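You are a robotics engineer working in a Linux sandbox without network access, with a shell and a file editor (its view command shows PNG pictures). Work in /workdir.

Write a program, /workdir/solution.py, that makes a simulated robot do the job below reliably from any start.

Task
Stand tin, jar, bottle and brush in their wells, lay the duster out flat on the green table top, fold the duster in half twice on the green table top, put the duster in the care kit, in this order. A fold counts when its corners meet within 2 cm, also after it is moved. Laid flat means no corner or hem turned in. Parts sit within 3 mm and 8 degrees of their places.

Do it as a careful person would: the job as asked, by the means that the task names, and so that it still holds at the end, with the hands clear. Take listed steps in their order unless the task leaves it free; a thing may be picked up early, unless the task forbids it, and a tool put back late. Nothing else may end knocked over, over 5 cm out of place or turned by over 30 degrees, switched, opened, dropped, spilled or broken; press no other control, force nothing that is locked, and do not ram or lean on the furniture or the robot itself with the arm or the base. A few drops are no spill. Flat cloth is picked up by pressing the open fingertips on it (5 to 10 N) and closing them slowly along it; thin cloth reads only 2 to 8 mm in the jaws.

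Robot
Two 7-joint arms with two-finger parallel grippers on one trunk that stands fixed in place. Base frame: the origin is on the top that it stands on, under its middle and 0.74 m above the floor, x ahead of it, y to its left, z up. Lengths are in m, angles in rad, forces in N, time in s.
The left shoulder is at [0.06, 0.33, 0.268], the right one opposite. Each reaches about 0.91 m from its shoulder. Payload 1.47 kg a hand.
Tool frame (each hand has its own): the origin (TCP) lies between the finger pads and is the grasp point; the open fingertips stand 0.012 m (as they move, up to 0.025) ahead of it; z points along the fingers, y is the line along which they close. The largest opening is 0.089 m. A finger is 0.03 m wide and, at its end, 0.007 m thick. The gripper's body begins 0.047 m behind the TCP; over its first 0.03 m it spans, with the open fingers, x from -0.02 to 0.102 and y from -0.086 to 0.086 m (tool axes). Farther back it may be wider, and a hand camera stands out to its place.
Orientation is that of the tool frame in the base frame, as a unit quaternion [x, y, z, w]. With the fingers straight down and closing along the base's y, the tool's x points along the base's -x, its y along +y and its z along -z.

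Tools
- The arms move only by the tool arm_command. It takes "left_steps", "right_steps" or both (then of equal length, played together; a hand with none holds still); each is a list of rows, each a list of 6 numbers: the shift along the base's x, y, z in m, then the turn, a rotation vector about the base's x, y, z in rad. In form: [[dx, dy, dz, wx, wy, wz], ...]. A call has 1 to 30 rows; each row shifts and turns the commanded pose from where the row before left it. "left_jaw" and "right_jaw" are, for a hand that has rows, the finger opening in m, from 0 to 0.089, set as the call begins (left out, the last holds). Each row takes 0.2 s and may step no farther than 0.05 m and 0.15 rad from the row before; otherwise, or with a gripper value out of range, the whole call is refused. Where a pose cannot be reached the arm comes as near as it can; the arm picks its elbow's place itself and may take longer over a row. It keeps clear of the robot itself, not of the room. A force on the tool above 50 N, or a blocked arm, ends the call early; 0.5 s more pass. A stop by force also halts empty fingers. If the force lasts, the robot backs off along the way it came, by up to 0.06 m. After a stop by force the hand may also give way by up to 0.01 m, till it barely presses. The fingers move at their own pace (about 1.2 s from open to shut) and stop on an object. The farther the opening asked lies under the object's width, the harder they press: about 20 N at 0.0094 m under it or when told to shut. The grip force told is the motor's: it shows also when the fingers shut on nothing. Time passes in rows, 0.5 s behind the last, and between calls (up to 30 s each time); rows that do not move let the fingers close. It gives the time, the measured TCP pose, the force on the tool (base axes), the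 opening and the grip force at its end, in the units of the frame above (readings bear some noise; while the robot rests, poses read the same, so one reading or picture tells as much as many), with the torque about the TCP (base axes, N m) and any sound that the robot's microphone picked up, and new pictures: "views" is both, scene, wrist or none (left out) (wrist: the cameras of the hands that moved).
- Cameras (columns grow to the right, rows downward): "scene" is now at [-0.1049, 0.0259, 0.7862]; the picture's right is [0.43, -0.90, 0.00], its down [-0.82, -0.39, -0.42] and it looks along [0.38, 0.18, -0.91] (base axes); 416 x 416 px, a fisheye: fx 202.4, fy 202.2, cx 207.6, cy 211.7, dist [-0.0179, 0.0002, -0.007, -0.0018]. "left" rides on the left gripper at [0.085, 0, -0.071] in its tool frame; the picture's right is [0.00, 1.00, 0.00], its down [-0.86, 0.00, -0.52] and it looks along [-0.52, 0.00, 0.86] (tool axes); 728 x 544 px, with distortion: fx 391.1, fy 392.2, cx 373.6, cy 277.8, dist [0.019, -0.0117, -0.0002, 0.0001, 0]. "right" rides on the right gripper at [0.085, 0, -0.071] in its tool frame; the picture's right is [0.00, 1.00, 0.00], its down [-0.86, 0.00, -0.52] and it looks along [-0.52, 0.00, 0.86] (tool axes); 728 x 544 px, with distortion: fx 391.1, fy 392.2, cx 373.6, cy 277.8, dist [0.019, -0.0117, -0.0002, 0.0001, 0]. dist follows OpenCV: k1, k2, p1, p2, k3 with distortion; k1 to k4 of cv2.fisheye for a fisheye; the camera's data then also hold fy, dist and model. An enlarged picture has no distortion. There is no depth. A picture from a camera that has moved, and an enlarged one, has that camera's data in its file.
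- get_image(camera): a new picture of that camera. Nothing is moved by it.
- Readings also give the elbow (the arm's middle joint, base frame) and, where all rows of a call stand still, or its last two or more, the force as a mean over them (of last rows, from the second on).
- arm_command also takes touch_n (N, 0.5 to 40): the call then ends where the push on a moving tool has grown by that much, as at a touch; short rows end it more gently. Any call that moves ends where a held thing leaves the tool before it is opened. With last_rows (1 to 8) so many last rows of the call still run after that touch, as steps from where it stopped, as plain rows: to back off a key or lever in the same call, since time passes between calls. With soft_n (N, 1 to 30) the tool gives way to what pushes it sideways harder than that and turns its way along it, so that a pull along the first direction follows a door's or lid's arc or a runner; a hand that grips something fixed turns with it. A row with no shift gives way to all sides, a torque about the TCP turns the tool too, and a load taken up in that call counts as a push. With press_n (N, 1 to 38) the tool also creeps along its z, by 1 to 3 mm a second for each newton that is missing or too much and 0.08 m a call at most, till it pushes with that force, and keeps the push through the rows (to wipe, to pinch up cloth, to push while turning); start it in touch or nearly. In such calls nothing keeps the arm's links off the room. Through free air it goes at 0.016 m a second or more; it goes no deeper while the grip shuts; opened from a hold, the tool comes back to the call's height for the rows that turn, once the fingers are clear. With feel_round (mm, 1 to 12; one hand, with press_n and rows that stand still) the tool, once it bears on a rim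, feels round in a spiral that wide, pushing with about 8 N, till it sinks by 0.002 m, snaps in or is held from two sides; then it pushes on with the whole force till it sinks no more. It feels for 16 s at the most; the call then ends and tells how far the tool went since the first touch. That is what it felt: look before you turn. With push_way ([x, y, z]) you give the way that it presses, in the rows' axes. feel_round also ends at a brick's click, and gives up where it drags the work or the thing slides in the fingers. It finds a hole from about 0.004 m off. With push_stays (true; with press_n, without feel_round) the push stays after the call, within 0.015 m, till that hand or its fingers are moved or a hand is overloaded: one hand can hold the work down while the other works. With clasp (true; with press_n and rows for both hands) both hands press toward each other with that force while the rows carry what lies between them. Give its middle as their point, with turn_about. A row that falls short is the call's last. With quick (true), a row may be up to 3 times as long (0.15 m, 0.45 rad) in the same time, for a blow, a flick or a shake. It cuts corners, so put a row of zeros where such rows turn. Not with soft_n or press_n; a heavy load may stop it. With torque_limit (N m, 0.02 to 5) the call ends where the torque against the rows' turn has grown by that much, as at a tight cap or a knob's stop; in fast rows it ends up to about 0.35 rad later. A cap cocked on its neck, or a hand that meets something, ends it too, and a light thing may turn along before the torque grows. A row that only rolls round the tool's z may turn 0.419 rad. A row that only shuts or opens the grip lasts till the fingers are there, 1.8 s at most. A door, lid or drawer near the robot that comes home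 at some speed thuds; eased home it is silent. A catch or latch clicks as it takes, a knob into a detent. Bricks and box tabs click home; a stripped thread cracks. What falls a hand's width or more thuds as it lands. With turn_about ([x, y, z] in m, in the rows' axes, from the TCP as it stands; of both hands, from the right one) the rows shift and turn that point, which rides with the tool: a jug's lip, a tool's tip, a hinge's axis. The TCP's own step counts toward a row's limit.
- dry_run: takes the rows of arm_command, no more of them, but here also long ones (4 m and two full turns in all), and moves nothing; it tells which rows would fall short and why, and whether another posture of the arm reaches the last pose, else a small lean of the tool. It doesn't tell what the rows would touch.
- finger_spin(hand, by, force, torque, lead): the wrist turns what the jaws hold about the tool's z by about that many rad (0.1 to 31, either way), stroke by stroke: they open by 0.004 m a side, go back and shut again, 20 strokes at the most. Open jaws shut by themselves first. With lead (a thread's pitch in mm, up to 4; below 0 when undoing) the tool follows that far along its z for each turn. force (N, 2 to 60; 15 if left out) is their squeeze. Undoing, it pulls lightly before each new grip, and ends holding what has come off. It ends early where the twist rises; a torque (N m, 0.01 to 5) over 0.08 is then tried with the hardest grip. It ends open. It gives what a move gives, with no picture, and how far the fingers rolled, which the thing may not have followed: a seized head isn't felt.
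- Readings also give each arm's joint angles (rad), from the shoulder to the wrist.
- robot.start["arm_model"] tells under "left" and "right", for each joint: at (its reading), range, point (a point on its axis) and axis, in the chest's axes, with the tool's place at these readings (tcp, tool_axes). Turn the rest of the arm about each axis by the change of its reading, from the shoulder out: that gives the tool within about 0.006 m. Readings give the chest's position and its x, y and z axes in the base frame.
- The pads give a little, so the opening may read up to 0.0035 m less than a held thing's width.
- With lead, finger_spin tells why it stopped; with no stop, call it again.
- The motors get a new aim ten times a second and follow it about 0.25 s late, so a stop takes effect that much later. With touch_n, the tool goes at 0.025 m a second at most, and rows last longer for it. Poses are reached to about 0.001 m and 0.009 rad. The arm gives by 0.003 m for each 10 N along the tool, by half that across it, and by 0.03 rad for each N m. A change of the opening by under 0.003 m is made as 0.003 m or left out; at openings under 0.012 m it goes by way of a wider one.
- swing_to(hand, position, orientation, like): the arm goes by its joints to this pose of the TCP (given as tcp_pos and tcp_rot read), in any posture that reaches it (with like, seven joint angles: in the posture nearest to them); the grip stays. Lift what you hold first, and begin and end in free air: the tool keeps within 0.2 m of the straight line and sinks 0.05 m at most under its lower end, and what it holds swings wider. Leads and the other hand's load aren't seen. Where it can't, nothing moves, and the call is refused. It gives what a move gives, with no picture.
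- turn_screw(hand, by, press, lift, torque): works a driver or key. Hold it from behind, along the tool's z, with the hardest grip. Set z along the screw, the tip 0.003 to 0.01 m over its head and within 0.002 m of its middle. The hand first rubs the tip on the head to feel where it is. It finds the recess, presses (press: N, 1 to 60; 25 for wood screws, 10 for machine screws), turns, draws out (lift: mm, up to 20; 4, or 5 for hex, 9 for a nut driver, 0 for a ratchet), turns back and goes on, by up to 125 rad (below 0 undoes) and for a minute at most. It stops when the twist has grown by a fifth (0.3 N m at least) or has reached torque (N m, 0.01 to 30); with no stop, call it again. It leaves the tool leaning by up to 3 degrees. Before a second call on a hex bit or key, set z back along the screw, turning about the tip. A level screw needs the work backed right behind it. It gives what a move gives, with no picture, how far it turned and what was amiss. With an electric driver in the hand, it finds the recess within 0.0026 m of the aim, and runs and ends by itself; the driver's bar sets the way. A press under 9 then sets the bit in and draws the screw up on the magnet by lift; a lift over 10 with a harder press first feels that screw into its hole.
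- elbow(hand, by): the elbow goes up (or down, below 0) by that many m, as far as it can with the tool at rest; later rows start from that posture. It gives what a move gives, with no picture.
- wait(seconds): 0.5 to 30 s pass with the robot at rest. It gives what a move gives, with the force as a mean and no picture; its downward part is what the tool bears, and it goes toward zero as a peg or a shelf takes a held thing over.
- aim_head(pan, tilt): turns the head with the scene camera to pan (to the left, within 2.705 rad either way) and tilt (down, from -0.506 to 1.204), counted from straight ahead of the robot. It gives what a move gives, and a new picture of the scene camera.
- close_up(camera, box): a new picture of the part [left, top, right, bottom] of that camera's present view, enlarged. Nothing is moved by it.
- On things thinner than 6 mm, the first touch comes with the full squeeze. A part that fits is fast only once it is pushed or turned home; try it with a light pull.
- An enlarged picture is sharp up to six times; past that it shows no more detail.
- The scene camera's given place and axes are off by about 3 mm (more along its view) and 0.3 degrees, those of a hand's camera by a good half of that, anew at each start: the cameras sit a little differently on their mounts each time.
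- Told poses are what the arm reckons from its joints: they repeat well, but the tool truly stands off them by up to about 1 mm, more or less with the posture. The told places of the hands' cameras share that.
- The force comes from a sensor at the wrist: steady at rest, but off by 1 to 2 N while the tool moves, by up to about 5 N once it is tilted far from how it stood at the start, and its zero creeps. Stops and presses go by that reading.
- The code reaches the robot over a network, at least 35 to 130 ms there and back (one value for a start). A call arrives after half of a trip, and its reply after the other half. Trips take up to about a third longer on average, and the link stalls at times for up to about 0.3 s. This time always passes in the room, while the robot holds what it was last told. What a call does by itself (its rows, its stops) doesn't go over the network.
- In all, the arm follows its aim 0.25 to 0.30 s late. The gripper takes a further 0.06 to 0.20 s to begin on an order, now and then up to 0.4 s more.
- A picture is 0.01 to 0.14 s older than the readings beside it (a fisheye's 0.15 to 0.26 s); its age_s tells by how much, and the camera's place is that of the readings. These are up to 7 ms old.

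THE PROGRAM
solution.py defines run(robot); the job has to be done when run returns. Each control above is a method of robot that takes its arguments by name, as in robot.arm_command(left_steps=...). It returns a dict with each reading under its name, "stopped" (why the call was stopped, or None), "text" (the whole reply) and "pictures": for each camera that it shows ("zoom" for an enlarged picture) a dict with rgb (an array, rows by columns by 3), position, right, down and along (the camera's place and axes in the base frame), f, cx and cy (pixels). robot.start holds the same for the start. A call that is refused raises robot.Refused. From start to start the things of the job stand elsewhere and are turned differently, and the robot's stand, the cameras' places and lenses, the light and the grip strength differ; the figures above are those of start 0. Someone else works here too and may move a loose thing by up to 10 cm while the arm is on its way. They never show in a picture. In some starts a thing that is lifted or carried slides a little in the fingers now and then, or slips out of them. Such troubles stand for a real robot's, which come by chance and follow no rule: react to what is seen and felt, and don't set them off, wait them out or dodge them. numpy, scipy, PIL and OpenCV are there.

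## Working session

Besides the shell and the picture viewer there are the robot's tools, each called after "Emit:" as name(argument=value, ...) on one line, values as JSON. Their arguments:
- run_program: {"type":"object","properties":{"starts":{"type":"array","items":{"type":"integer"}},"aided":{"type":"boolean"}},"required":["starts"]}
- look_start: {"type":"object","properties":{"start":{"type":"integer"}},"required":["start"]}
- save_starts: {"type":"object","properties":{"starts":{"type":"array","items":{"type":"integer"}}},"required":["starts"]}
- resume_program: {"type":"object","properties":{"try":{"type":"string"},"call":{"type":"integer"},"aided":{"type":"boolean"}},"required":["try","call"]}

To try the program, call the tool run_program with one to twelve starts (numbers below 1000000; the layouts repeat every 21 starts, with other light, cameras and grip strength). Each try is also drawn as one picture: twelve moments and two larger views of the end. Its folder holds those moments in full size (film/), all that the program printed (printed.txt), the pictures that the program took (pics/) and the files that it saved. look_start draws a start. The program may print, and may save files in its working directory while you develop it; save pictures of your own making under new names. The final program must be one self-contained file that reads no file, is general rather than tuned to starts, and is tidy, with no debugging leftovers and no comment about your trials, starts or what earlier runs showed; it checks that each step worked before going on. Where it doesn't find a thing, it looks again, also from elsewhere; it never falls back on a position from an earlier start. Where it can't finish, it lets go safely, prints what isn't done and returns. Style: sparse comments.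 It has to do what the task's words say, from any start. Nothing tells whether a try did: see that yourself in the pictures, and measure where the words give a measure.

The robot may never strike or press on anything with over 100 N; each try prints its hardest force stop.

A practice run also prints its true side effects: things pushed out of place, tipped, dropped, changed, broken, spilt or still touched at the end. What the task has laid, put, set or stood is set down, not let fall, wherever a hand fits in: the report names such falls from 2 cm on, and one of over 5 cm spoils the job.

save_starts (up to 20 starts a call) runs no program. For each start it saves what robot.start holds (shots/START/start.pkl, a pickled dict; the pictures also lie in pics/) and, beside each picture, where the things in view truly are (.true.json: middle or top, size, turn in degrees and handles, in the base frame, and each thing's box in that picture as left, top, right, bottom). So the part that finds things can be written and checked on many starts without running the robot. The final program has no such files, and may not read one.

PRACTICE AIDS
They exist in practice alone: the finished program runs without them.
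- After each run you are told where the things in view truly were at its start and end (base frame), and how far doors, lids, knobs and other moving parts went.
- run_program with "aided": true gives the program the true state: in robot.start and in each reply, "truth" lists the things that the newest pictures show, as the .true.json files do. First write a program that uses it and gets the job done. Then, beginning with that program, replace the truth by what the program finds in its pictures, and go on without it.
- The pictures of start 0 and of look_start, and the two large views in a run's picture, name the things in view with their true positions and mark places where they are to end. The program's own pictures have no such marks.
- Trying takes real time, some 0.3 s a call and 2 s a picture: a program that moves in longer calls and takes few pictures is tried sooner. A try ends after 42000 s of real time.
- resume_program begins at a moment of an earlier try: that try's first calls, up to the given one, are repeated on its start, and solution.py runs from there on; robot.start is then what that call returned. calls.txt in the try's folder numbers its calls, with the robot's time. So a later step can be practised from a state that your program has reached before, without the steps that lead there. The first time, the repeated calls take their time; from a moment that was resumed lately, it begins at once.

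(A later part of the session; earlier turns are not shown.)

```bash
cd /workdir && cat src/40_view.py src/45_models.py src/50_lookout.py
```

```text
# ---------------------------------------------------------------- pictures

TABLE_GREEN = np.float32([112, 140, 117])
# Bands of log(red / green), log(blue / green) and brightness, once the table has been given its true colour.
COLOURS = {
    "table": ((-0.40, -0.11), (-0.36, -0.03), (45, 230)),
    "cream": ((0.00, 0.18), (-0.42, -0.11), (50, 330)),
    "well": ((0.00, 0.40), (-0.70, -0.10), (15, 200)),
    "leather": ((0.18, 1.00), (-0.50, 0.00), (10, 150)),
    "label": ((-0.07, 0.09), (-0.17, 0.02), (150, 330)),
    "white": ((-0.11, 0.09), (-0.20, 0.08), (90, 330)),
    "black": ((-0.15, 0.15), (-0.20, 0.20), (-20, 145)),
    "yellow": ((-0.04, 0.24), (-1.60, -0.36), (105, 330)),
    "amber": ((0.35, 1.50), (-2.00, -0.40), (15, 125)),
    "band": ((-1.60, -0.30), (-0.70, -0.10), (15, 150)),
    "wood": ((0.095, 0.30), (-0.50, -0.18), (100, 330)),
    "tan": ((-0.04, 0.30), (-0.50, -0.07), (70, 330)),
    "orange": ((0.24, 1.20), (-2.50, -0.52), (30, 330)),
    "metal": ((-0.09, 0.12), (-0.10, 0.20), (55, 330)),
    "paper": ((-0.07, 0.18), (-0.34, -0.04), (110, 330)),
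    "warm": ((0.08, 1.20), (-2.50, 0.00), (30, 330)),
}


def within(value, band, soft):
    return np.clip(np.minimum(value - band[0], band[1] - value) / soft + 0.5, 0, 1)


class View:
    def __init__(self, picture, mount=np.zeros(6)):
        axes = Rotation.from_matrix(np.array([picture[k] for k in ("right", "down", "along")]).T).as_matrix()
        self.eye, self.axes = picture["position"] + axes @ mount[:3], axes @ turned(mount[3:])
        self.focal = np.array([picture["f"], picture.get("fy", picture["f"])])
        self.centre = np.array([picture["cx"], picture["cy"]])
        self.dist, self.fisheye = picture.get("dist", np.zeros(5)), picture.get("model") == "fisheye"
        rgb = picture["rgb"].astype(np.float32) + 1
        green = (rgb[..., 1] > 1.1 * rgb[..., 0]) & (rgb[..., 1] > 1.04 * rgb[..., 2]) & (rgb[..., 1] > 70) \
            & (rgb[..., 1] < 1.5 * rgb[..., 0])
        self.gain = TABLE_GREEN / np.median(rgb[green], 0) if green.mean() > 0.01 else np.ones(3, np.float32)
        self.rgb = rgb * self.gain
        self.grey, self.red = self.rgb.mean(2), 3 * (self.rgb[..., 0] - self.rgb[..., 1])
        r, g, b = cv2.split(cv2.GaussianBlur(self.rgb, (0, 0), 0.7))
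        self.tones = np.log(r / g), np.log(b / g), (r + g + b) / 3
        self.maps, self.clear = {"any": np.ones_like(self.grey)}, np.ones_like(self.grey)

    def behind(self, spheres):
        """The same view, with what these spheres hide left out."""
        view, turns = copy.copy(self), np.linspace(0, 2 * np.pi, 12, endpoint=False)[:, None]
        view.clear = self.clear.copy()
        for sphere in spheres:
            way = sphere[:3] - self.eye
            if norm(way) > 1.2 * sphere[3] and way @ self.axes[:, 2] > 0.3 * norm(way):
                a = unit(np.cross(way, self.axes[:, 0] + 0.01))
                rim = sphere[:3] + 1.1 * sphere[3] * (np.cos(turns) * a + np.sin(turns) * np.cross(unit(way), a))
                cv2.fillConvexPoly(view.clear, self.project(rim).clip(-3000, 3000).round().astype(np.int32), 0.0)
        return view

    def colour(self, name):
        if name not in self.maps:
            if name.startswith("not "):
                self.maps[name] = 1 - self.colour(name[4:])
            else:
                bands = zip(self.tones, COLOURS[name], (0.05, 0.07, 30))
                self.maps[name] = np.prod([within(*band) for band in bands], 0)
        return self.maps[name]

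    def project(self, points):
        c, k = (np.asarray(points, float) - self.eye) @ self.axes, self.dist
        if self.fisheye:
            r = np.hypot(c[..., :1], c[..., 1:2]) + 1e-12
            t = np.minimum(np.arctan2(r, c[..., 2:]), 1.6)
            n = c[..., :2] / r * t * np.polyval([k[3], k[2], k[1], k[0], 1], t * t)
        else:
            n = c[..., :2] / np.maximum(c[..., 2:], 1e-4)
            r2 = np.minimum((n * n).sum(-1, keepdims=True), 2.5)
            tangential = np.array([k[3], k[2]])
            n = n * (np.polyval([k[4], k[1], k[0], 1], r2) + 2 * (n @ tangential)[..., None]) + r2 * tangential
        return n * self.focal + self.centre

    def pixels(self, image, uv, outside=0.0):
        shape = uv.shape[:-1]
        flat = np.clip(uv.reshape(-1, 2), -9, 9999).astype(np.float32)
        padded = np.resize(flat, (len(flat) // 512 + 1, 512, 2))
        values = cv2.remap(image, padded, None, cv2.INTER_LINEAR, borderValue=outside)
        return values.reshape((-1,) + image.shape[2:])[:len(flat)].reshape(shape + image.shape[2:])

    def sample(self, name, points):
        """How far the points have this colour, and how far they are in sight."""
        uv = self.project(points)
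        seen = self.pixels(self.clear, uv)
        return self.pixels(self.colour(name), uv) * seen, seen


class Edge:
    """A line on a thing, with the way to its brighter (or redder) side and the colours on either side."""

    def __init__(self, points, toward, bright, dark, shown=True, red=False):
        keep = np.broadcast_to(shown, len(points))
        self.points, self.along = points[keep], unit(np.gradient(points, axis=0))[keep]
        self.toward = np.broadcast_to(toward, points.shape)[keep]
        self.bright, self.dark, self.red = bright, dark, red

    def seek(self, view, p, R, reach):
        """Model points in sight, their normals in the picture, where the edge lies and whether it was found."""
        world = self.points @ R.T + p
        uv = view.project(world)
        along = unit(view.project(world + 1e-4 * self.along @ R.T) - uv)
        normal = perp(along)
        normal *= np.sign(((view.project(world + 1e-4 * self.toward @ R.T) - uv) * normal).sum(1))[:, None]
        offsets = np.arange(-reach - 4, reach + 4.1, 0.5)
        across = uv[:, None] + offsets[:, None] * normal[:, None]
        clear = view.pixels(view.clear, across)[:, np.abs(offsets) <= 4].min(1) > 0.99
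        profile = sum(view.pixels(view.red if self.red else view.grey, across + k * along[:, None]) for k in (-1.5, 0, 1.5)) / 3
        stroke = self.dark == "stroke"
        slope = ndimage.gaussian_filter1d(profile, 2.0, axis=1, order=1 + stroke, mode="nearest") * (1 + 3 * stroke)
        probe = int(np.clip(0.004 * view.focal[0] / norm(world[0] - view.eye), 4, 6))
        score = np.sqrt(np.maximum(slope, 0)) * np.roll(view.pixels(view.colour(self.bright), across), -probe, 1)
        score *= np.roll(view.pixels(view.colour(self.bright if stroke else self.dark), across), probe, 1)
        score *= (slope >= np.roll(slope, 1, 1)) & (slope >= np.roll(slope, -1, 1)) & (np.abs(offsets) <= reach)
        best = (score * (1 - 0.4 * np.abs(offsets) / reach)).argmax(1).clip(1, len(offsets) - 2)
        rows = np.arange(len(uv))
        a, b, c = (slope[rows, best + k] for k in (-1, 0, 1))
        offset = offsets[best] + 0.25 * np.clip((a - c) / (a - 2 * b + c - 1e-9), -1, 1)
        found = (score[rows, best] > 0.6) & (b > 0.8)
        return [v[clear] for v in (self.points, normal, uv + offset[:, None] * normal, found)]


def fit_edges(view, model, p, R, spread, reaches=(14, 6, 3), axes=np.eye(3)):
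    """Refine a pose by a model's edges. Gives the pose, the share of edge points in sight that agree, their count."""
    def pose(x):
        return p + axes @ x[:3], turned(axes @ x[3:]) @ R

    def misses(x):
        q, S = pose(x)
        return ((view.project(points[found] @ S.T + q) - targets[found]) * normals[found]).sum(1)

    x, spread = np.zeros(6), np.asarray(spread, float)
    for reach in reaches:
        q, S = pose(x)
        parts = [edge.seek(view, q, S, reach) for edge in model((view.eye - q) @ S) if len(edge.points)]
        points, normals, targets, found = (np.concatenate(part) for part in zip(*parts))
        if found.sum() < 8:
            return p, R, 0.0, 0
        for _ in range(6):
            miss = misses(x)
            J = np.array([(misses(x + 1e-6 * e) - miss) / 1e-6 for e in np.eye(6)]).T
            weight = 1 / (miss ** 2 + (reach / 5) ** 2)
            x = x - np.linalg.solve(J.T * weight @ J + np.diag(spread ** -2), J.T * weight @ miss + x / spread ** 2)
    agree = int((np.abs(misses(x)) < 1.5).sum())
    return *pose(x), agree / len(found), agree


def plan_grid(centre, half, cell):
    steps = [np.arange(-round(h / cell), round(h / cell) + 1) * cell for h in np.broadcast_to(half, 2)]
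    return np.stack(np.meshgrid(*steps, indexing="ij"), -1) + centre


def match(view, patches, size, yaws, grid, base=0.0, count=3):
    """The best places (score, x, y, yaw) for a pattern of patches, each given as (height, colour, outline test)."""
    cell = grid[1, 0, 0] - grid[0, 0, 0]
    offsets, score = plan_grid(0.0, size, cell), np.ones((len(yaws),) + grid.shape[:2], np.float32)
    for z, colour, covers in patches:
        hits, seen = view.sample(colour, at(grid, base + z))
        for k, yaw in enumerate(yaws):
            kernel = covers(local(offsets, np.array([0, 0, yaw]))).astype(np.float32)
            hit, shown = (cv2.filter2D(m, -1, kernel / kernel.sum(), borderType=cv2.BORDER_CONSTANT) for m in (hits, seen))
            score[k] *= np.maximum(hit, 0) / np.maximum(shown, 0.6)
    best, places = score.max(0), []
    for _ in range(count):
        i = np.unravel_index(best.argmax(), best.shape)
        places.append((float(best[i]), np.r_[grid[i], yaws[score[:, i[0], i[1]].argmax()]]))
        best[np.linalg.norm(grid - grid[i], axis=-1) < 0.025] = 0
    return places


# ---------------------------------------------------------------- the things, each in its own frame

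def ring(radius, z, count=60):
    out = at(heading(np.linspace(0, 2 * np.pi, count, endpoint=False)).T, 0.0)
    return radius * out + z * UP, out


def rounded_box(half, corner, z, spacing=0.002):
    centres = (np.array(half) - corner) * np.array([[1, 1], [-1, 1], [-1, -1], [1, -1]])
    points, normals = [], []
    for k, (centre, following) in enumerate(zip(centres, np.roll(centres, -1, 0))):
        out = heading((k + np.linspace(0, 1, 7)) * np.pi / 2).T
        run = np.linspace(centre, following, int(norm(centre - following) / spacing) + 2)[1:-1]
        points += [centre + corner * out, run + corner * out[-1]]
        normals += [out, np.tile(out[-1], (len(run), 1))]
    return at(np.vstack(points), z), at(np.vstack(normals), 0.0)


def facing(points, normals, eye, least=0.2):
    return (unit(at(eye - points, 0.0)) * normals).sum(1) > least


def annulus(inner, outer):
    return lambda p: np.abs(np.linalg.norm(p, axis=-1) - (inner + outer) / 2) <= (outer - inner) / 2


def box(half, centre=0.0):
    return lambda p: (np.abs(p - centre) <= half).all(-1)


def frame(half, width):
    return lambda p: box(np.add(half, width))(p) & ~box(half)(p)


def tin_edges(eye):
    return [Edge(*ring(0.0205, 0.02835), "label", "stroke")]


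def jar_edges(eye):
    disc, out = ring(0.01715, 0.0423)
    edges = [Edge(disc, -out, "yellow", "not yellow")]
    if norm(eye[:2]) > 0.35 * eye[2]:
        for radius, z, way in ((0.02035, 0.0299, -UP), (0.0205, 0.0018, UP)):
            points = ring(radius, z)[0]
            edges.append(Edge(points, way, "amber", "not amber", facing(points, out, eye, 0.5), red=True))
    return edges


def bottle_edges(eye):
    neck, out = ring(0.00937, 0.0679, 40)
    edges = [Edge(neck, -UP, "white", "black", facing(neck, out, eye))]
    if norm(eye[:2]) < 0.25 * eye[2]:
        shoulder, out = ring(0.017, 0.057)
        return edges + [Edge(shoulder, -out, "white", "not white")]
    for z, way in ((0.016, -UP), (0.0498, UP)):
        points, out = ring(0.01724, z)
        edges.append(Edge(points, way, "white", "band", facing(points, out, eye, 0.4)))
    for side in (-1, 1):
        out = at(heading(angle_of(eye) + side * np.arccos(0.00937 / max(norm(eye[:2]), 0.01))), 0.0)
        edges.append(Edge(0.00937 * out + np.linspace(0.07, 0.08, 6)[:, None] * UP, out, "not black", "black"))
    return edges


def brush_edges(eye):
    top, out = rounded_box((0.03755, 0.017), 0.0084, 0.0358)
    low = at(top, 0.0182)
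    return [Edge(top, -out, "tan", "any", ~facing(top, out, eye, -0.05), red=True),
            Edge(low, UP - out, "tan", "not wood", facing(low, out, eye, 0.05))]


def skin_of(outline, profile):
    """Facets (colour, middles, area vectors) of a thing whose sections are one outline, scaled; from the foot's middle up."""
    skin = []
    for start, (scale, z, colour) in zip([(0, 0)] + profile, profile):
        length = np.hypot((scale - start[0]) * outline[:, 1].max(), z - start[1])
        rows = np.linspace(start[:2], (scale, z), 2 + int(length / 0.007))
        mesh = at(rows[:, :1, None] * outline, rows[:, 1:])
        beside = np.roll(mesh, -1, 1)
        middles = (mesh[1:] + mesh[:-1] + beside[1:] + beside[:-1]) / 4
        areas = np.cross(beside[1:] - mesh[:-1], mesh[1:] - beside[:-1]) / 2
        skin.append((colour, middles.reshape(-1, 3), areas.reshape(-1, 3)))
    return skin


class Item:
    def __init__(self, name, width, length, height, well, tip, edges, patches, bars, profile):
        self.name, self.width, self.length, self.height = name, width, length, height
        self.well, self.tip, self.edges, self.patches = np.array(well), tip, edges, patches
        self.round, self.beads = width == length, beads(*bars)
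        self.yaws = np.zeros(1) if self.round else np.arange(0, np.pi, np.pi / 18)
        outline = ring(width / 2, 0.0, 20)[0] if self.round else rounded_box((length / 2, width / 2), 0.008, 0.0, 0.008)[0]
        self.skin, self.middle = skin_of(outline[:, :2], profile), height / 2 * UP

    def spheres(self, p, R):
        return np.c_[self.beads[:, :3] @ R.T + p, self.beads[:, 3]]


def hoop(radius, z, bead):
    return [(p, p, bead, 1) for p in ring(radius - bead, z, 10)[0]]


ITEMS = [
    Item("tin", 0.052, 0.052, 0.028, (-0.0865, -0.062), 0.017, tin_edges,
         [(0.028, "label", annulus(0, 0.022)), (0.028, "not label", annulus(0.029, 0.035))],
         hoop(0.026, 0.009, 0.009) + hoop(0.026, 0.02, 0.009) + [((0, 0, 0.014), (0, 0, 0.014), 0.014, 1)],
         [(1, 0, "metal"), (1, 0.028, "metal"), (0.9, 0.028, "metal"), (0, 0.028, "paper")]),
    Item("jar", 0.041, 0.041, 0.042, (-0.0765, 0.064), 0.023, jar_edges,
         [(0.042, "yellow", annulus(0, 0.016)), (0.042, "not yellow", annulus(0.02, 0.026))],
         hoop(0.0205, 0.009, 0.009) + hoop(0.0205, 0.034, 0.009) + [((0, 0, 0.021), (0, 0, 0.021), 0.0205, 1)],
         [(1, 0, "amber"), (1, 0.03, "amber"), (1, 0.042, "black"), (0.84, 0.042, "black"), (0, 0.042, "yellow")]),
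    Item("bottle", 0.034, 0.034, 0.084, (-0.1225, 0.066), 0.033, bottle_edges,
         [(0.083, "black", annulus(0, 0.007)), (0.061, "white", annulus(0.011, 0.0155)),
          (0.058, "not white", annulus(0.021, 0.027))],
         [((0, 0, 0.015), (0, 0, 0.051), 0.0175, 4), ((0, 0, 0.068), (0, 0, 0.076), 0.0105, 2)],
         [(1, 0, "white"), (1, 0.016, "white"), (1, 0.05, "band"), (1, 0.057, "white"), (0.55, 0.068, "white"),
          (0.55, 0.084, "black"), (0, 0.084, "black")]),
    Item("brush", 0.034, 0.075, 0.036, (-0.0985, 0.001), 0.021, brush_edges,
         [(0.036, "wood", box((0.034, 0.014))), (0.03, "not wood", frame((0.042, 0.022), 0.008))],
         [((-0.029, y, z), (0.029, y, z), 0.0095, 6) for y in (-0.008, 0.008) for z in (0.009, 0.027)],
         [(0.94, 0, "black"), (0.94, 0.018, "black"), (1, 0.018, "tan"), (1, 0.036, "tan"), (0, 0.036, "tan")]),
]


def in_well(p, spare=0.0):
    return np.any([annulus(0, item.width / 2 + spare)(p - item.well) if item.round else
                   box((item.length / 2 + spare, item.width / 2 + spare), item.well)(p) for item in ITEMS], 0)


KIT_PATCHES = [(TRAY_FLOOR, "cream", box(TRAY_HALF - 0.012, TRAY)),
               (0.028, "leather", frame(KIT_HALF - 0.008, 0.009)),
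               (0.028, "leather", box((0.004, 0.09), (-0.048, 0))),
               (INSERT_TOP, "cream", lambda p: box(INSERT_HALF - 0.004, INSERT)(p) & ~in_well(p, 0.002))]


def kit_edges(eye, filled=()):
    rim, out = rounded_box(KIT_HALF, 0.015, KIT_TOP - 0.0001, 0.004)
    foot, straight = at(rim - 0.0005 * out, 0.0), np.abs(out).max(1) > 0.999
    edges = [Edge(rim, -out, "leather", "table", straight & ~facing(rim, out, eye, -0.03), red=True),
             Edge(foot, UP, "leather", "table", straight & facing(foot, out, eye, 0.03), red=True)]
    for item in (item for item in ITEMS if item.name not in filled):
        if item.round:
            (points, out), shown = ring(item.width / 2 + WELL_PLAY, INSERT_TOP, 48), True
        else:
            points, out = rounded_box(np.array([item.length, item.width]) / 2 + WELL_PLAY, 1e-4, INSERT_TOP, 0.003)
            shown = np.abs(out).max(1) > 0.999
        edges.append(Edge(points + at(item.well, 0.0), out, "cream", "well", shown))
    for centre, half, floor in ((INSERT, INSERT_HALF, INSERT_TOP), (TRAY, TRAY_HALF, TRAY_FLOOR)):
        corners = centre + half * np.array([[-1, -1], [1, -1], [1, 1], [-1, 1]])
        for start, end in zip(corners, np.roll(corners, -1, 0)):
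            inward = perp(unit(end - start))
            points = np.linspace(start, end, int(norm(end - start) / 0.004))[2:-2]
            edges.append(Edge(at(points, floor if (eye[:2] - start) @ inward > 0 else KIT_TOP), at(inward, 0.0),
                              "cream", "leather"))
    return edges


# ---------------------------------------------------------------- finding things

PARKED = {"left": ([0.36, 0.24, 0.33], down(0.0, 0.35)), "right": ([0.33, -0.385, 0.33], down(0.0, 0.35))}
OUTLOOKS = [("right", [0.33, -0.2, 0.42], down(0.0, 0.05)), ("right", [0.33, -0.2, 0.36], down(0.0, 0.6)),
            ("right", [0.27, -0.06, 0.33], down(0.6, 0.1)), ("right", [0.3, -0.36, 0.3], down(-0.2, -0.1)),
            ("left", [0.36, 0.2, 0.38], down(0.0, 0.1)), ("right", [0.45, -0.2, 0.3], down(1.2, 0.3)),
            ("right", [0.4, -0.25, 0.3], down(-1.2, 0.3))]


class Lookout(Rig):
    def __init__(self, robot):
        super().__init__(robot)
        self.poses, self.filled, self.mounts = {}, set(), {}
        self.cloth, self.green = np.zeros((0, 2)), False
        self.chance = np.random.default_rng(0)

    def view(self, reply, camera):
        view = View(reply["pictures"][camera], self.mounts.get(camera, np.zeros(6)))
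        return view.behind(np.vstack([self.body(hand) for hand in HANDS] + [TRUNK]))

    def look(self, camera):
        return self.view(self.call("get_image", camera=camera), camera)

    def extend_table(self, view):
        grid = plan_grid([0.3, 0.0], 0.8, 0.005)
        self.green = self.green | ndimage.binary_opening(view.sample("table", at(grid, 0.0))[0] > 0.7, iterations=3)
        labels = ndimage.label(ndimage.binary_dilation(self.green, iterations=10))[0] * self.green
        points = grid[self.green & (labels == np.bincount(labels[self.green], minlength=1).argmax())]
        if len(points) > 4000:
            self.table = np.percentile(points, [0.3, 99.7], axis=0).T.ravel()

    def find_edge(self, view):
        """Note where the green ends in a view from above, along the lines that nothing lies on."""
        xs = self.table[1] + np.arange(-0.04, 0.03, 0.0005)
        points = at(np.stack(np.meshgrid(xs, np.arange(-0.15, 0.45, 0.004)), -1), 0.0)
        (green, seen), cloth = view.sample("table", points), view.sample("orange", points)[0]
        free = (seen.min(1) > 0.99) & (cloth.max(1) < 0.5) & (green[:, :20].min(1) > 0.5) & (green[:, -10:].max(1) < 0.5)
        if free.sum() > 20 and view.eye[0] < self.table[1] - 0.03:
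            self.edges.append(np.median(xs[(green[free] > 0.5).sum(1)]))

    def find_table(self):
        self.extend_table(self.view(self.state, "scene"))
        for pan in (0.0, 0.7, -0.7):
            if self.table is None:
                self.extend_table(self.view(self.call("aim_head", pan=pan, tilt=1.15), "scene"))
        if self.table is None:
            raise GiveUp("the green table top is not in sight")

    def table_grid(self, cell):
        x0, x1, y0, y1 = self.table
        return plan_grid([(x0 + x1) / 2, (y0 + y1) / 2], [(x1 - x0) / 2 + 0.02, (y1 - y0) / 2 + 0.02], cell)

    def park(self, hand):
        return self.arrived(hand, *PARKED[hand], 0.02) or self.travel(hand, *PARKED[hand])

    def outlook(self, hand, p, R):
        parked = self.park(other(hand))
        if not self.travel(hand, p, R) or not parked:
            self.park(other(hand))
            self.travel(hand, p, R)
        return self.look(hand)

    def fit_kit(self, view):
        """The kit's pose as this view has it, or None; the known pose follows."""
        view = view.behind([s for spheres in self.things.values() for s in spheres])

        def guesses():
            if self.kit is not None:
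                yield self.kit
            for _, place in match(view, KIT_PATCHES, 0.19, np.arange(90) * np.pi / 45, self.table_grid(0.004)):
                yield place

        best = None, None, 0.0, 0
        for guess in guesses():
            fit = fit_edges(view, lambda eye: kit_edges(eye, self.filled), *upright(guess, guess[2]),
                            [0.01, 0.01, 0.005, 0.005, 0.005, 0.1], (16, 16, 8, 4, 3))
            if fit[2] > best[2] and (fit[2] > 0.6 and fit[3] > 45 or fit[2] > 0.5 and fit[3] > 120):
                best = fit
            if best[2] > 0.8:
                break
        p, R = best[:2]
        if p is None:
            return None
        self.kit = np.r_[p[:2], angle_of(R[:, 0])]
        for item in (item for item in ITEMS if item.name in self.filled):
            self.note(item, upright(placed(item.well, self.kit), self.kit[2], WELL_FLOOR))
        return p, R

    def calibrate(self, hand, spot):
        """Find how the hand's camera sits on its mount, from views of the kit with the wrist turned."""
        corners, sightings = at(INSERT / 2 + 0.1 * heading(np.arange(4) * np.pi / 2).T, INSERT_TOP), []
        for turn in (0.0, 1.4, -1.4):
            if self.travel(hand, at(spot, 0.19), down(self.arms[hand].bearing(spot) + turn)):
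                view = self.look(hand)
                kit = self.fit_kit(view)
                if kit:
                    sightings.append((view, (corners @ kit[1].T + kit[0] - view.eye) @ view.axes))

        def misses(x):
            seen = [view.eye + (x[:3] + c @ turned(x[3:6]).T) @ view.axes.T for view, c in sightings]
            return np.r_[(np.array(seen) - placed(corners, x[6:])).ravel() / 0.0004, x[:6] / 0.003]

        if sightings:
            fit = least_squares(misses, np.r_[np.zeros(6), self.kit])
            print('mount', (fit.x[:6] * 1000).round(1), len(sightings), np.abs(fit.fun[:-6]).max())
            if np.abs(fit.fun[:-6]).max() < 7:
                self.mounts[hand], self.kit = fit.x[:6], fit.x[6:]

    def note(self, item, pose):
        self.poses[item.name], self.things[item.name] = pose, item.spheres(*pose)

    def forget(self, item):
        self.poses.pop(item.name, None)
        self.things.pop(item.name, None)

    def find(self, view, item, grid):
        """Where the item stands upright in this view, on the table or in the kit; None if it is not seen."""
        best, pose = 0.0, None
        known = self.poses.get(item.name)
        places = match(view, item.patches, 0.06, item.yaws, grid, count=4)
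        for score, place in places + ([(0.5, np.r_[known[0][:2], angle_of(known[1][:, 0])])] if known else []):
            if score < 0.2 or place[0] < 0.0:
                continue
            base = 0.0
            if self.kit is not None and box(KIT_HALF)(local(place[:2], self.kit)):
                base = WELL_FLOOR if box(INSERT_HALF, INSERT)(local(place[:2], self.kit)) else TRAY_FLOOR
            ray = at(place, item.height) - view.eye
            guess = upright(place[:2] + ray[:2] * base / ray[2], place[2], base)
            p, R, share, count = fit_edges(view, item.edges, *guess, [0.005, 0.005, 0.003, 0.005, 0.005, 0.1], (10, 5, 3))
            if share > 0.6 and count >= 24 and share + 0.3 * score > best:
                best, pose = share + 0.3 * score, upright(p, angle_of(R[:, 0]), base)
        return pose

    def survey(self, wanted):
        """Look over the table till the kit and the wanted items are found."""
        missing = {item.name for item in wanted} | {"kit"}
        for number, outlook in enumerate(OUTLOOKS):
            view = self.outlook(*outlook)
            self.extend_table(view)
            if "kit" in missing and self.fit_kit(view):
                missing.remove("kit")
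            for item in ITEMS:
                if item.name not in self.filled and (number == 0 or item.name in missing):
                    pose = self.find(view, item, self.table_grid(0.002))
                    if pose:
                        self.note(item, pose)
                        missing.discard(item.name)
            if number == 0:
                grid = self.table_grid(0.01)
                self.cloth = grid[ndimage.binary_opening(view.sample("orange", at(grid, 0.015))[0] > 0.5, iterations=2)]
            if not missing:
                break
        return missing
```

```bash
cd /workdir && cat src/55_toppled.py src/60_items.py
```

```text
LEAST_COVER = 0.00022


class Search:
    """Finds an item however it lies, by how well its coloured surface covers several views."""

    def __init__(self, rig, item, views):
        feet = [np.r_[at(spot, 0.01), 0.075] for spot in [arm.shoulder for arm in rig.arms.values()] + [TRUNK[0]]]
        self.hidden = [s for name, spheres in rig.things.items() if name != item.name for s in spheres] + feet
        self.rig, self.item = rig, item
        self.sights = [self.contrasts(view) for view in views]
        self.pose = self.best()

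    def contrasts(self, view):
        """For each of the item's colours: above zero where it stands out, below zero where table, kit or cloth show instead."""
        view = view.behind(self.hidden)
        rim = placed(rounded_box(KIT_HALF + 0.003, 0.015, 0.0, 0.03)[0], self.rig.kit)
        hull = cv2.convexHull(view.project(np.vstack([rim, rim + KIT_TOP * UP])).clip(-3000, 3000).astype(np.int32))
        on_kit = cv2.fillConvexPoly(np.zeros_like(view.clear), hull, 1.0)
        usual = np.max([view.colour("table"), view.colour("orange") * view.colour("not amber")]
                       + [on_kit * view.colour(name) for name in ("cream", "well", "leather")], 0)
        return view, {colour: (view.colour(colour) - usual) * view.clear for colour, _, _ in self.item.skin}

    def read(self, view, image, points):
        """The image's values at those points that are seen against the table."""
        ground = view.eye + (points - view.eye) * view.eye[2] / (view.eye[2] - points[..., 2:])
        inside = ((ground[..., :2] > self.rig.table[::2]) & (ground[..., :2] < self.rig.table[1::2])).all(-1)
        return view.pixels(image, view.project(points)) * (inside & (points[..., 0] > 0.05))

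    def cover(self, middles, turns, sights):
        """For each pose, the area that agrees less the area that does not, as a mean over the views."""
        total, lowest = 0.0, 1.0
        for colour, points, areas in self.item.skin:
            world, normals = (points - self.item.middle) @ turns.transpose(0, 2, 1) + middles[:, None], areas @ turns.transpose(0, 2, 1)
            lowest = np.minimum(lowest, world[..., 2].min(1))
            # Bare metal mirrors the table unless it faces up.
            normals *= (colour != "metal") | (unit(normals)[..., 2:] > 0.4)
            for view, maps in sights:
                shown = (normals @ unit(view.eye - middles)[..., None])[..., 0]
                values = np.zeros(shown.shape)
                values[shown > 0] = self.read(view, maps[colour], world[shown > 0])
                total += (shown * values).sum(1)
        return total / len(sights) + 0.1 * np.minimum(lowest, 0)

    def climb(self, middles, turns, spreads):
        """The best middle and turn that random steps reach from any of these, and its cover."""
        rows = np.arange(len(middles))
        for spread in spreads:
            steps = self.rig.chance.normal(0, spread, (len(rows), 14, 6)) * np.linspace(0, 1, 14)[:, None]
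            middles = middles[:, None] + steps[..., :3]
            turns = Rotation.from_rotvec(40 * steps[..., 3:].reshape(-1, 3)).as_matrix().reshape(-1, 14, 3, 3) @ turns[:, None]
            covers = self.cover(middles.reshape(-1, 3), turns.reshape(-1, 3, 3), self.sights).reshape(-1, 14)
            middles, turns = middles[rows, covers.argmax(1)], turns[rows, covers.argmax(1)]
        best = covers.max(1).argmax()
        return middles[[best]], turns[[best]], covers.max()

    def refine(self, middle, turn):
        return self.climb(middle.repeat(4, 0), turn.repeat(4, 0), np.geomspace(0.003, 0.0005, 20))

    def best(self):
        grid = self.rig.table_grid(0.004)
        heat = sum(self.read(view, np.max(list(maps.values()), 0), at(grid, 0.025)) for view, maps in self.sights)
        heat = ndimage.gaussian_filter(heat, 3)
        peaks = heat == ndimage.maximum_filter(heat, 11)
        spots = grid[peaks][np.argsort(-heat[peaks])[:4]]
        middles = at(spots, 0.025)[:, None] + self.rig.chance.normal(0, 0.007, (len(spots), 800, 3))
        turns = Rotation.from_quat(self.rig.chance.normal(size=(800, 4))).as_matrix()
        keep = np.array([np.argsort(-self.cover(some, turns, self.sights))[:24] for some in middles])
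        middles, turns = np.vstack([some[k] for some, k in zip(middles, keep)]), turns[keep.ravel()]
        middle, turn, cover = self.refine(*self.climb(middles, turns, np.geomspace(0.012, 0.002, 12))[:2])
        return (middle[0] - turn[0] @ self.item.middle, turn[0]) if cover > LEAST_COVER else None

    def confirm(self, view):
        """By how much a near view moves the item, or None if that does not show it there."""
        before, near = self.pose[0] + self.pose[1] @ self.item.middle, [self.contrasts(view)]
        self.sights += 3 * near
        middle, turn, _ = self.refine(before[None], self.pose[1][None])
        print('err confirm', ((middle[0] - before) * 1000).round(1), self.cover(middle, turn, near) * 1e6)
        return at(middle[0] - before, 0.0) if self.cover(middle, turn, near) > LEAST_COVER and norm(middle - before) < 0.008 else None


# ---------------------------------------------------------------- standing the items in their wells

ROOMY = np.array([0.32, -0.04])


def grasp_pose(item, pose, yaw, pitch):
    R = down(yaw, pitch)
    tip = pose[0] + max(item.tip - 0.004 * abs(pitch), 0.016) * UP
    return tip - tip_length(item.width) * R[:, 2], R


def hover_over(item, grasp):
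    return grasp[0] + max(0.075, item.height + 0.005) * UP, grasp[1]


def hidden(rig, item, grasp):
    """Whether another thing stands between the hand's camera and the item."""
    sight_line = beads((grasp[0] + grasp[1] @ LENS, rig.poses[item.name][0] + item.height * UP, 0.012, 8))
    return any(gap(sight_line, spheres) < 0 for name, spheres in rig.things.items() if name != item.name)


def grasps(rig, item, hand, pitch):
    """Ways (yaw, opening) to take the item at this pitch, the roomiest first."""
    pose, found = rig.poses[item.name], []
    bearing = rig.arms[hand].bearing(pose[0])
    yaws = bearing + np.arange(-7, 8) * 0.3 if item.round else angle_of(pose[1][:, 0]) + np.array([0, np.pi])
    for yaw, spare in itertools.product(yaws, (0.022, 0.012)):
        grasp = grasp_pose(item, pose, yaw, pitch)
        for q in rig.postures(hand, *grasp, item.width + spare, ignore=item.name):
            if rig.trace(hand, q, line(grasp, hover_over(item, grasp)), item.width + spare, ignore=item.name):
                room = min(rig.room(hand, q, item.width + spare + 0.01, ignore=item.name), 0.004)
                cost = 0.001 * abs(wrap(yaw - bearing)) + 0.008 * hidden(rig, item, grasp) + rig.chance.uniform(0, 0.001)
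                found.append((room + 0.5 * spare - cost, yaw, item.width + spare))
                break
    return [way[1:] for way in sorted(found, reverse=True)]


def follow_item(rig, item, hand, pose):
    p, R, share, _ = fit_edges(rig.look(hand), item.edges, *pose, [0.004, 0.004, 0.004, 0.005, 0.005, 0.05])
    return (p, R) if share > 0.45 else None


def take(rig, item, hand, yaw, pitch, jaw):
    """Close the fingers on the item; gives its pose in the tool's frame."""
    def reachable(q):
        return rig.trace(hand, q, line(hover, grasp), jaw, ignore=item.name) is not None

    grasp = grasp_pose(item, rig.poses[item.name], yaw, pitch)
    hover = hover_over(item, grasp)
    if not rig.travel(hand, *hover, jaw, reachable):
        return None
    before, view = rig.poses[item.name], rig.look(hand)
    pose = rig.find(view, item, plan_grid(before[0][:2], 0.15, 0.002))
    if pose is None:
        raise Retry(f"the {item.name} is not where it was")
    turn = 0.0 if item.round else wrap(2 * (angle_of(pose[1][:, 0]) - yaw)) / 2
    if norm(pose[0] - before[0]) > 0.015 or abs(turn) > 0.2:
        raise Retry(f"the {item.name} has moved")
    rig.note(item, pose)
    grasp = grasp_pose(item, pose, yaw + turn, pitch)
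    over = grasp[0] + (item.height - item.tip + 0.02) * UP
    rig.move(hand, over, grasp[1])
    stopped = rig.move(hand, *grasp, step=0.005, touch_n=5)["stopped"]
    if not stopped and not rig.arrived(hand, *grasp, 0.003):
        rig.move(hand, *hover, step=0.02)
        return None
    seen = follow_item(rig, item, hand, pose) or hidden(rig, item, grasp) and pose
    if stopped or not seen or abs((seen[0] - rig.pose(hand)[0]) @ grasp[1][:, 1]) > 0.007:
        rig.move(hand, *hover, step=0.02)
        raise Retry(f"the {item.name} is not between the fingers")
    rig.set_jaws({hand: item.width - 0.01})
    if not holds(rig, item, hand):
        let_go(rig, item, hand, 0.02)
        raise Retry(f"the {item.name} is not gripped squarely")
    seen = follow_item(rig, item, hand, seen) or seen
    rig.forget(item)
    return compose(inverse(rig.pose(hand)), seen)


def holds(rig, item, hand):
    return -0.004 < rig.opening(hand) - item.width < 0.002 and rig.state[hand + "_finger_force"] > 5


def let_go(rig, item, hand, spare):
    rig.set_jaws({hand: min(0.089, max(item.width, rig.opening(hand)) + spare)})
    rig.shift(hand, (item.height - item.tip + 0.004) * UP, step=0.008)
    rig.shift(hand, max(0.135 - rig.pose(hand)[0][2], 0.03) * UP)


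def obstacles(rig, item):
    cloth = np.c_[at(rig.cloth, 0.03), np.full(len(rig.cloth), 0.02)]
    return np.vstack([s for name, s in rig.things.items() if name != item.name] + [TRUNK, cloth])


def carry_path(rig, item, hand, grip, goal):
    """A low way for the held item to a tool pose where it stands; the way ends above that pose."""
    start, q, others = rig.pose(hand), rig.joints(hand), obstacles(rig, item)
    foot, goal_foot = compose(start, grip)[0], compose(goal, grip)[0]
    ahead = at(goal[0] - start[0], 0.0)
    aside, opening = np.cross(UP, unit(ahead)), item.width + 0.004
    bends = [(0.5, 0.0)] + [(t, s * d) for d in (0.05, 0.1, 0.15) for t in (0.5, 0.85, 0.15, 1.15) for s in (-1, 1)]
    for height, long_way, (t, shift) in itertools.product((0.006, 0.038, 0.048, 0.064, 0.108), (False, True), bends):
        rise, end = start[0] + max(height - foot[2], 0) * UP, goal[0] + (height - goal_foot[2]) * UP
        level = line((rise, start[1]), (end, goal[1]), step=0.02, turn=0.1, long_way=long_way)
        level = line((rise, start[1]), (end, goal[1]), step=(norm(ahead) + 1e-3) / (len(level) + 14 * abs(shift) / 0.15),
                     turn=0.1, long_way=long_way)
        s = np.arange(1, len(level) + 1) / len(level)
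        bend = (shift * aside + (t - 0.5) * ahead * (shift != 0)) * (4 * s * (1 - s))[:, None]
        level = [(p + b, R) for (p, R), b in zip(level, bend)]
        loads = [item.spheres(*compose(pose, grip)) for pose in level]
        if all(gap(load, others) > 0.005 and rig.ground(load + [0, 0, 0, 0.01]).max() < height - 0.003 for load in loads):
            path = line(start, (rise, start[1]), step=0.012) + level
            postures = rig.trace(hand, q, path, opening, ignore=item.name)
            if postures and rig.trace(hand, postures[-1], line(level[-1], goal, step=0.02), opening, ignore=item.name):
                return path
    return None


def well_poses(rig, item, grip, hand):
    """Tool poses that stand the held item in its well, the roomiest first."""
    found, well = [], placed(item.well, rig.kit)
    tool = inverse(grip)
    for quarter in range(0, 4, 1 if item.round else 2):
        yaw = rig.kit[2] + quarter * np.pi / 2
        if item.round:
            yaw -= angle_of(perp(tool[1][:2, 1]))
        goal = compose(upright(well, yaw, WELL_FLOOR), tool)
        for q in rig.postures(hand, *goal, item.width + 0.004, ignore=item.name):
            fingers = hand_spheres(*goal, item.width + 0.004)
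            room = min([gap(fingers, s) for name, s in rig.things.items() if name != item.name] + [0.012])
            across = abs(goal[1][:2, 1] @ heading(rig.kit[2]))
            turn = abs(wrap(angle_of(goal[1][:, 0]) - rig.arms[hand].bearing(well)))
            found.append((room + 0.01 * across * (item.name == "tin") - 0.001 * turn, goal))
            break
    return [goal for _, goal in sorted(found, key=lambda entry: -entry[0])]


def free_poses(rig, item, grip, hand, near):
    """Tool poses that stand the held item on a free spot where the right hand can take it from above."""
    spots = rig.table_grid(0.02).reshape(-1, 2)
    x0, x1, y0, y1 = rig.table
    room = np.minimum(cdist(spots, obstacles(rig, item)[:, :2]).min(1), (np.abs(local(spots, rig.kit)) - KIT_HALF).max(1) + 0.01)
    reach = np.linalg.norm(spots - rig.arms["right"].shoulder[:2], axis=1)
    usable = (room > 0.045) & (reach > 0.25) & (reach < 0.5) & (spots[:, 0] > 0.13) & (spots[:, 0] < x1 - 0.05) \
        & (spots[:, 1] > y0 + 0.05)
    cost = np.linalg.norm(spots - near[:2], axis=1) - 6 * np.minimum(room, 0.08)
    arm, tool = rig.arms[hand], inverse(grip)
    for spot in spots[usable][np.argsort(cost[usable])][:72:6]:
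        for offset in (0.0, 0.6, -0.6, 1.2, -1.2, 1.8, -1.8):
            goal = compose(upright(spot, arm.bearing(spot) + offset - angle_of(-perp(-tool[1][:2, 1]))), tool)
            if next(rig.postures(hand, *goal, item.width + 0.016, ignore=item.name), None) is not None:
                yield goal


def carry(rig, item, hand, grip, goals):
    for goal in goals:
        path = carry_path(rig, item, hand, grip, goal)
        if path:
            rig.glide({hand: path})
            if not holds(rig, item, hand):
                rig.move(hand, at(rig.pose(hand)[0], 0.15), step=0.02)
                raise Retry(f"the {item.name} slipped from the fingers")
            return rig.arrived(hand, *path[-1])
    return False


def set_down(rig, item, hand, grip):
    rig.shift(hand, -(compose(rig.pose(hand), grip)[0][2] + 0.008) * UP, step=0.003, touch_n=3)
    let_go(rig, item, hand, 0.014)


def sight(rig, item, hand, grip):
    """From one picture, the kit's pose and the held item's pose in the tool's frame, where it may have slid."""
    view, tool = rig.look(hand), rig.pose(hand)
    fit = fit_edges(view, item.edges, *compose(tool, grip), [0.001, 0.0004, 0.001, 0.004, 0.02, 0.002], (5, 3, 2), tool[1])
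    if fit[2] < 0.8:
        for tilt, drop, aside in itertools.product((0.0, 0.15, -0.15), (0.0, 0.007), (0.0, 0.007, -0.007)):
            guess = compose(tool, compose((np.array([aside, 0, drop]), turned([0, tilt, 0])), grip))
            wide = fit_edges(view, item.edges, *guess, [0.005, 0.0005, 0.005, 0.004, 0.1, 0.002], (16, 8, 4, 2), tool[1])
            if wide[2] > fit[2] + 0.1 and wide[3] > fit[3]:
                fit = wide
    if fit[2] > 0.5:
        grip = compose(inverse(tool), fit[:2])
    print('   share', round(fit[2], 2), fit[3], (grip[0] * 1000).round(1), 'err ')
    rig.things[item.name] = item.spheres(*compose(tool, grip))
    kit = rig.fit_kit(view)
    rig.forget(item)
    return kit, grip


def insert(rig, item, hand, grip):
    """Line the held item up with its well by sight and lower it in. False if the kit is not under the hand."""
    for nudge in [np.zeros(2)] * 2 + [0.0008 * heading(a) for a in (1.6, 4.7, 0, 3.1)]:
        for height in (0.033, 0.029, 0.027, 0.027, 0.027):
            kit, grip = sight(rig, item, hand, grip)
            if not holds(rig, item, hand):
                raise Retry(f"the {item.name} slipped from the fingers")
            if kit is None:
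                return False
            foot, R = compose(inverse(kit), compose(rig.pose(hand), grip))
            print(item.name, 'err', ((foot - at(item.well, 0)) * 1000).round(2), 'lean', round(lean(R), 4), round(angle_of(R[:, 0]), 3))
            if norm(foot[:2] - item.well) > 0.012:
                return False
            yaw = angle_of(R[:, 0]) if item.round else np.pi * round(angle_of(R[:, 0]) / np.pi)
            aim = compose(compose(kit, upright(item.well + nudge, yaw, height)), inverse(grip))
            if height < 0.028 and foot[2] < 0.03 and norm(foot[:2] - item.well - nudge) < 0.0005 and lean(R) < 0.015:
                break
            rig.move(hand, *aim, step=0.004)
        top = rig.pose(hand)[0][2]
        rig.move(hand, aim[0] - (height - WELL_FLOOR + 0.004) * UP, aim[1], step=0.002, touch_n=4)
        depth = compose(inverse(kit), compose(rig.pose(hand), grip))[0][2]
        print('depth', round(depth, 4), rig.force(hand))
        if depth < WELL_FLOOR + 0.0025:
            return True
        rig.move(hand, at(rig.pose(hand)[0], top + 0.007), step=0.004)
    return False


def seated(rig, item, view):
    """Whether this view shows the item down in its well, rather than on top of the insert."""
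    def edges(eye):
        return [edge for edge in item.edges(eye) if (edge.points[:, 2] > INSERT_TOP - WELL_FLOOR).all()]

    rig.filled.add(item.name)
    rig.note(item, upright(placed(item.well, rig.kit), rig.kit[2], WELL_FLOOR))
    kit = rig.fit_kit(view)
    play = 0.0007 if kit else 0.002
    low, high = (fit_edges(view, edges, *compose(kit or upright(rig.kit, rig.kit[2]), upright(item.well, 0.0, z)),
                           [play, play, play, 0.01, 0.01, 0.02], (6, 4, 3)) for z in (WELL_FLOOR, INSERT_TOP))
    if low[2] > max(0.5, high[2]) and lean(low[1]) < 0.08:
        return True
    rig.filled.remove(item.name)
    return False


def pick(rig, item):
    for hand, pitches in (("right", (0.0, -0.15, -0.3, -0.45, -0.6, 0.2)), ("left", (0.0, 0.25, -0.25, 0.5))):
        if hand == "left":
            rig.park("right")
        for pitch in pitches:
            for yaw, jaw in grasps(rig, item, hand, pitch)[:3]:
                taken = take(rig, item, hand, yaw, pitch, jaw)
                if taken:
                    print('took', item.name, hand, round(yaw, 2), pitch, round(jaw, 3))
                    return hand, pitch, taken
    raise Retry(f"no way to take the {item.name}")


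def turning_grasps(item, pose, quarters):
    """Ways (item, its pose, tool pose) to take a toppled item and turn it till it is so many quarter turns from upright.
    The item is given in the frame that is upright then, and with its width between the fingers."""
    roll, tip = angle_of(perp(pose[1][2, :2])), turned([quarters * np.pi / 2, 0, 0])
    R, height = turned((roll if item.round else np.pi * round(roll / np.pi)) * UP) @ tip, (item.height, item.width)[quarters % 2]
    change = item.middle - height / 2 * R[:, 2], R
    pose, found = compose(pose, change), []
    for turn, pitch in itertools.product(np.arange(0, 6.2, np.pi / (8 if item.round else 2)), np.arange(-0.6, 1.1, 0.2)):
        across, held = pose[1] @ at(heading(turn), 0.0), copy.copy(item)
        held.width, held.beads = item.length if abs(np.cos(turn)) > 0.5 else item.width, item.spheres(*inverse(change))
        yaw = angle_of(perp(across[:2]))
        R = turned(-across[2] * at(heading(yaw), 0.0)) @ down(yaw, pitch)
        last = np.arctan2(pose[1][:, 2] @ R[:, 0], -pose[1][:, 2] @ R[:, 2])
        if abs(across[2]) < 0.35 and -0.8 < last < 1.4:
            tips = pose[0] + np.clip(height / 2 + 0.007 * abs(last), 0.018, 0.038) * pose[1][:, 2] + 0.008 * R[:, 2]
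            tips[2] = max(tips[2], 0.004 + 0.015 * abs(R[2, 0]))
            cost = 3 * abs(across[2]) + sum(v * v * (1 if v > 0 else 3) for v in (pitch, last))
            found.append((cost, held, pose, (tips - tip_length(held.width) * R[:, 2], R)))
    return [way[1:] for way in sorted(found, key=lambda way: way[0])]


def turning_path(rig, item, hand, q, start, grip):
    """A way from a tool pose that lifts the held item and turns it upright over a free spot, or None."""
    others = obstacles(rig, item)
    for goal in free_poses(rig, item, grip, hand, (start[0][:2] + ROOMY) / 2):
        for rise, long_way in itertools.product((0.022, 0.046), (False, True)):
            top = start[0] + rise * UP, start[1]
            turn = line(top, (goal[0] + rise * UP, goal[1]), step=0.02, turn=0.1, long_way=long_way)
            load = np.vstack([item.spheres(*compose(pose, grip)) for pose in turn])
            if gap(load, others) > 0.004 and (load[:, 2] - load[:, 3] - rig.ground(load)).min() > 0.007:
                path = line(start, top, step=0.01) + turn
                if rig.trace(hand, q, path + line(path[-1], goal, step=0.02), item.width + 0.004, ignore=item.name):
                    return path
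    return None


def turn_up(rig, item, hand, pose, grasp, search):
    """Take a toppled item with the tool at this pose and stand it up. False if the hand cannot."""
    def suits(q):
        postures = rig.trace(hand, q, line(hover, grasp, step=0.01), jaw, ignore=item.name)
        return bool(postures and rig.trace(hand, postures[-1], path, item.width + 0.004, ignore=item.name))

    jaw, hover, grip = min(item.width + 0.018, 0.089), (grasp[0] + 0.075 * UP, grasp[1]), compose(inverse(grasp), pose)
    posture = next(rig.postures(hand, *grasp, jaw, ignore=item.name), None)
    path = posture is not None and turning_path(rig, item, hand, posture, grasp, grip)
    if not path or not rig.travel(hand, *hover, jaw, suits):
        return False
    shift = search.confirm(rig.look(hand))
    if shift is None:
        raise Retry(f"the {item.name} has moved")
    rig.move(hand, grasp[0] + shift + 0.05 * UP)
    if not rig.move(hand, grasp[0] + shift, step=0.005, touch_n=4)["stopped"]:
        rig.set_jaws({hand: item.width - 0.01})
    rig.forget(item)
    if holds(rig, item, hand):
        rig.glide({hand: path})
    if not holds(rig, item, hand):
        let_go(rig, item, hand, 0.014)
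        raise Retry(f"the {item.name} is not between the fingers")
    set_down(rig, item, hand, grip)
    return True


def mend(rig, item):
    """Look for the item however it lies, and stand it up if it has toppled. False if it had not."""
    search = Search(rig, item, [rig.outlook(*outlook) for outlook in OUTLOOKS])
    if search.pose is None:
        raise Retry(f"the {item.name} is not in sight")
    rig.note(item, search.pose)
    print('err search', (search.pose[0] * 1000).round(), search.pose[1][:, 2].round(2))
    if search.pose[1][2, 2] > 0.97:
        return False
    for quarters, hand in itertools.product(range(3), HANDS[::-1]):
        rig.park(other(hand))
        if any(turn_up(rig, held, hand, pose, grasp, search) for held, pose, grasp in turning_grasps(item, search.pose, quarters)):
            return True
    raise Retry(f"no way to stand the {item.name} up")


def stand_once(rig, item, wary):
    missing = rig.survey([item])
    if "kit" in missing:
        raise Retry("the kit is not in sight")
    if (missing or wary) and mend(rig, item):
        return False
    if norm(local(rig.poses[item.name][0], rig.kit) - item.well) < 0.006:
        over = placed(item.well + [0.03, 0], rig.kit)
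        if seated(rig, item, rig.outlook("right", at(over, 0.17), down(rig.arms["right"].bearing(over)))):
            return True
    if "right" not in rig.mounts:
        rig.calibrate("right", placed(INSERT / 2, rig.kit))
    hand, pitch, grip = pick(rig, item)
    try:
        for _ in range(3 if hand == "right" and abs(pitch) < 0.25 else 0):
            if not carry(rig, item, hand, grip, well_poses(rig, item, grip, hand)):
                break
            if insert(rig, item, hand, grip):
                let_go(rig, item, hand, 0.004)
                return seated(rig, item, rig.look(hand))
    finally:
        if holds(rig, item, hand):
            carry(rig, item, hand, grip, free_poses(rig, item, grip, hand, rig.pose(hand)[0]))
            set_down(rig, item, hand, grip)
    return False


def stand(rig, item):
    for attempt in range(12):
        try:
            if stand_once(rig, item, wary=attempt > 0 and attempt % 2 == 0):
                return
        except Retry as trouble:
            print(trouble)
    raise GiveUp(f"the {item.name} is not in its well")
```

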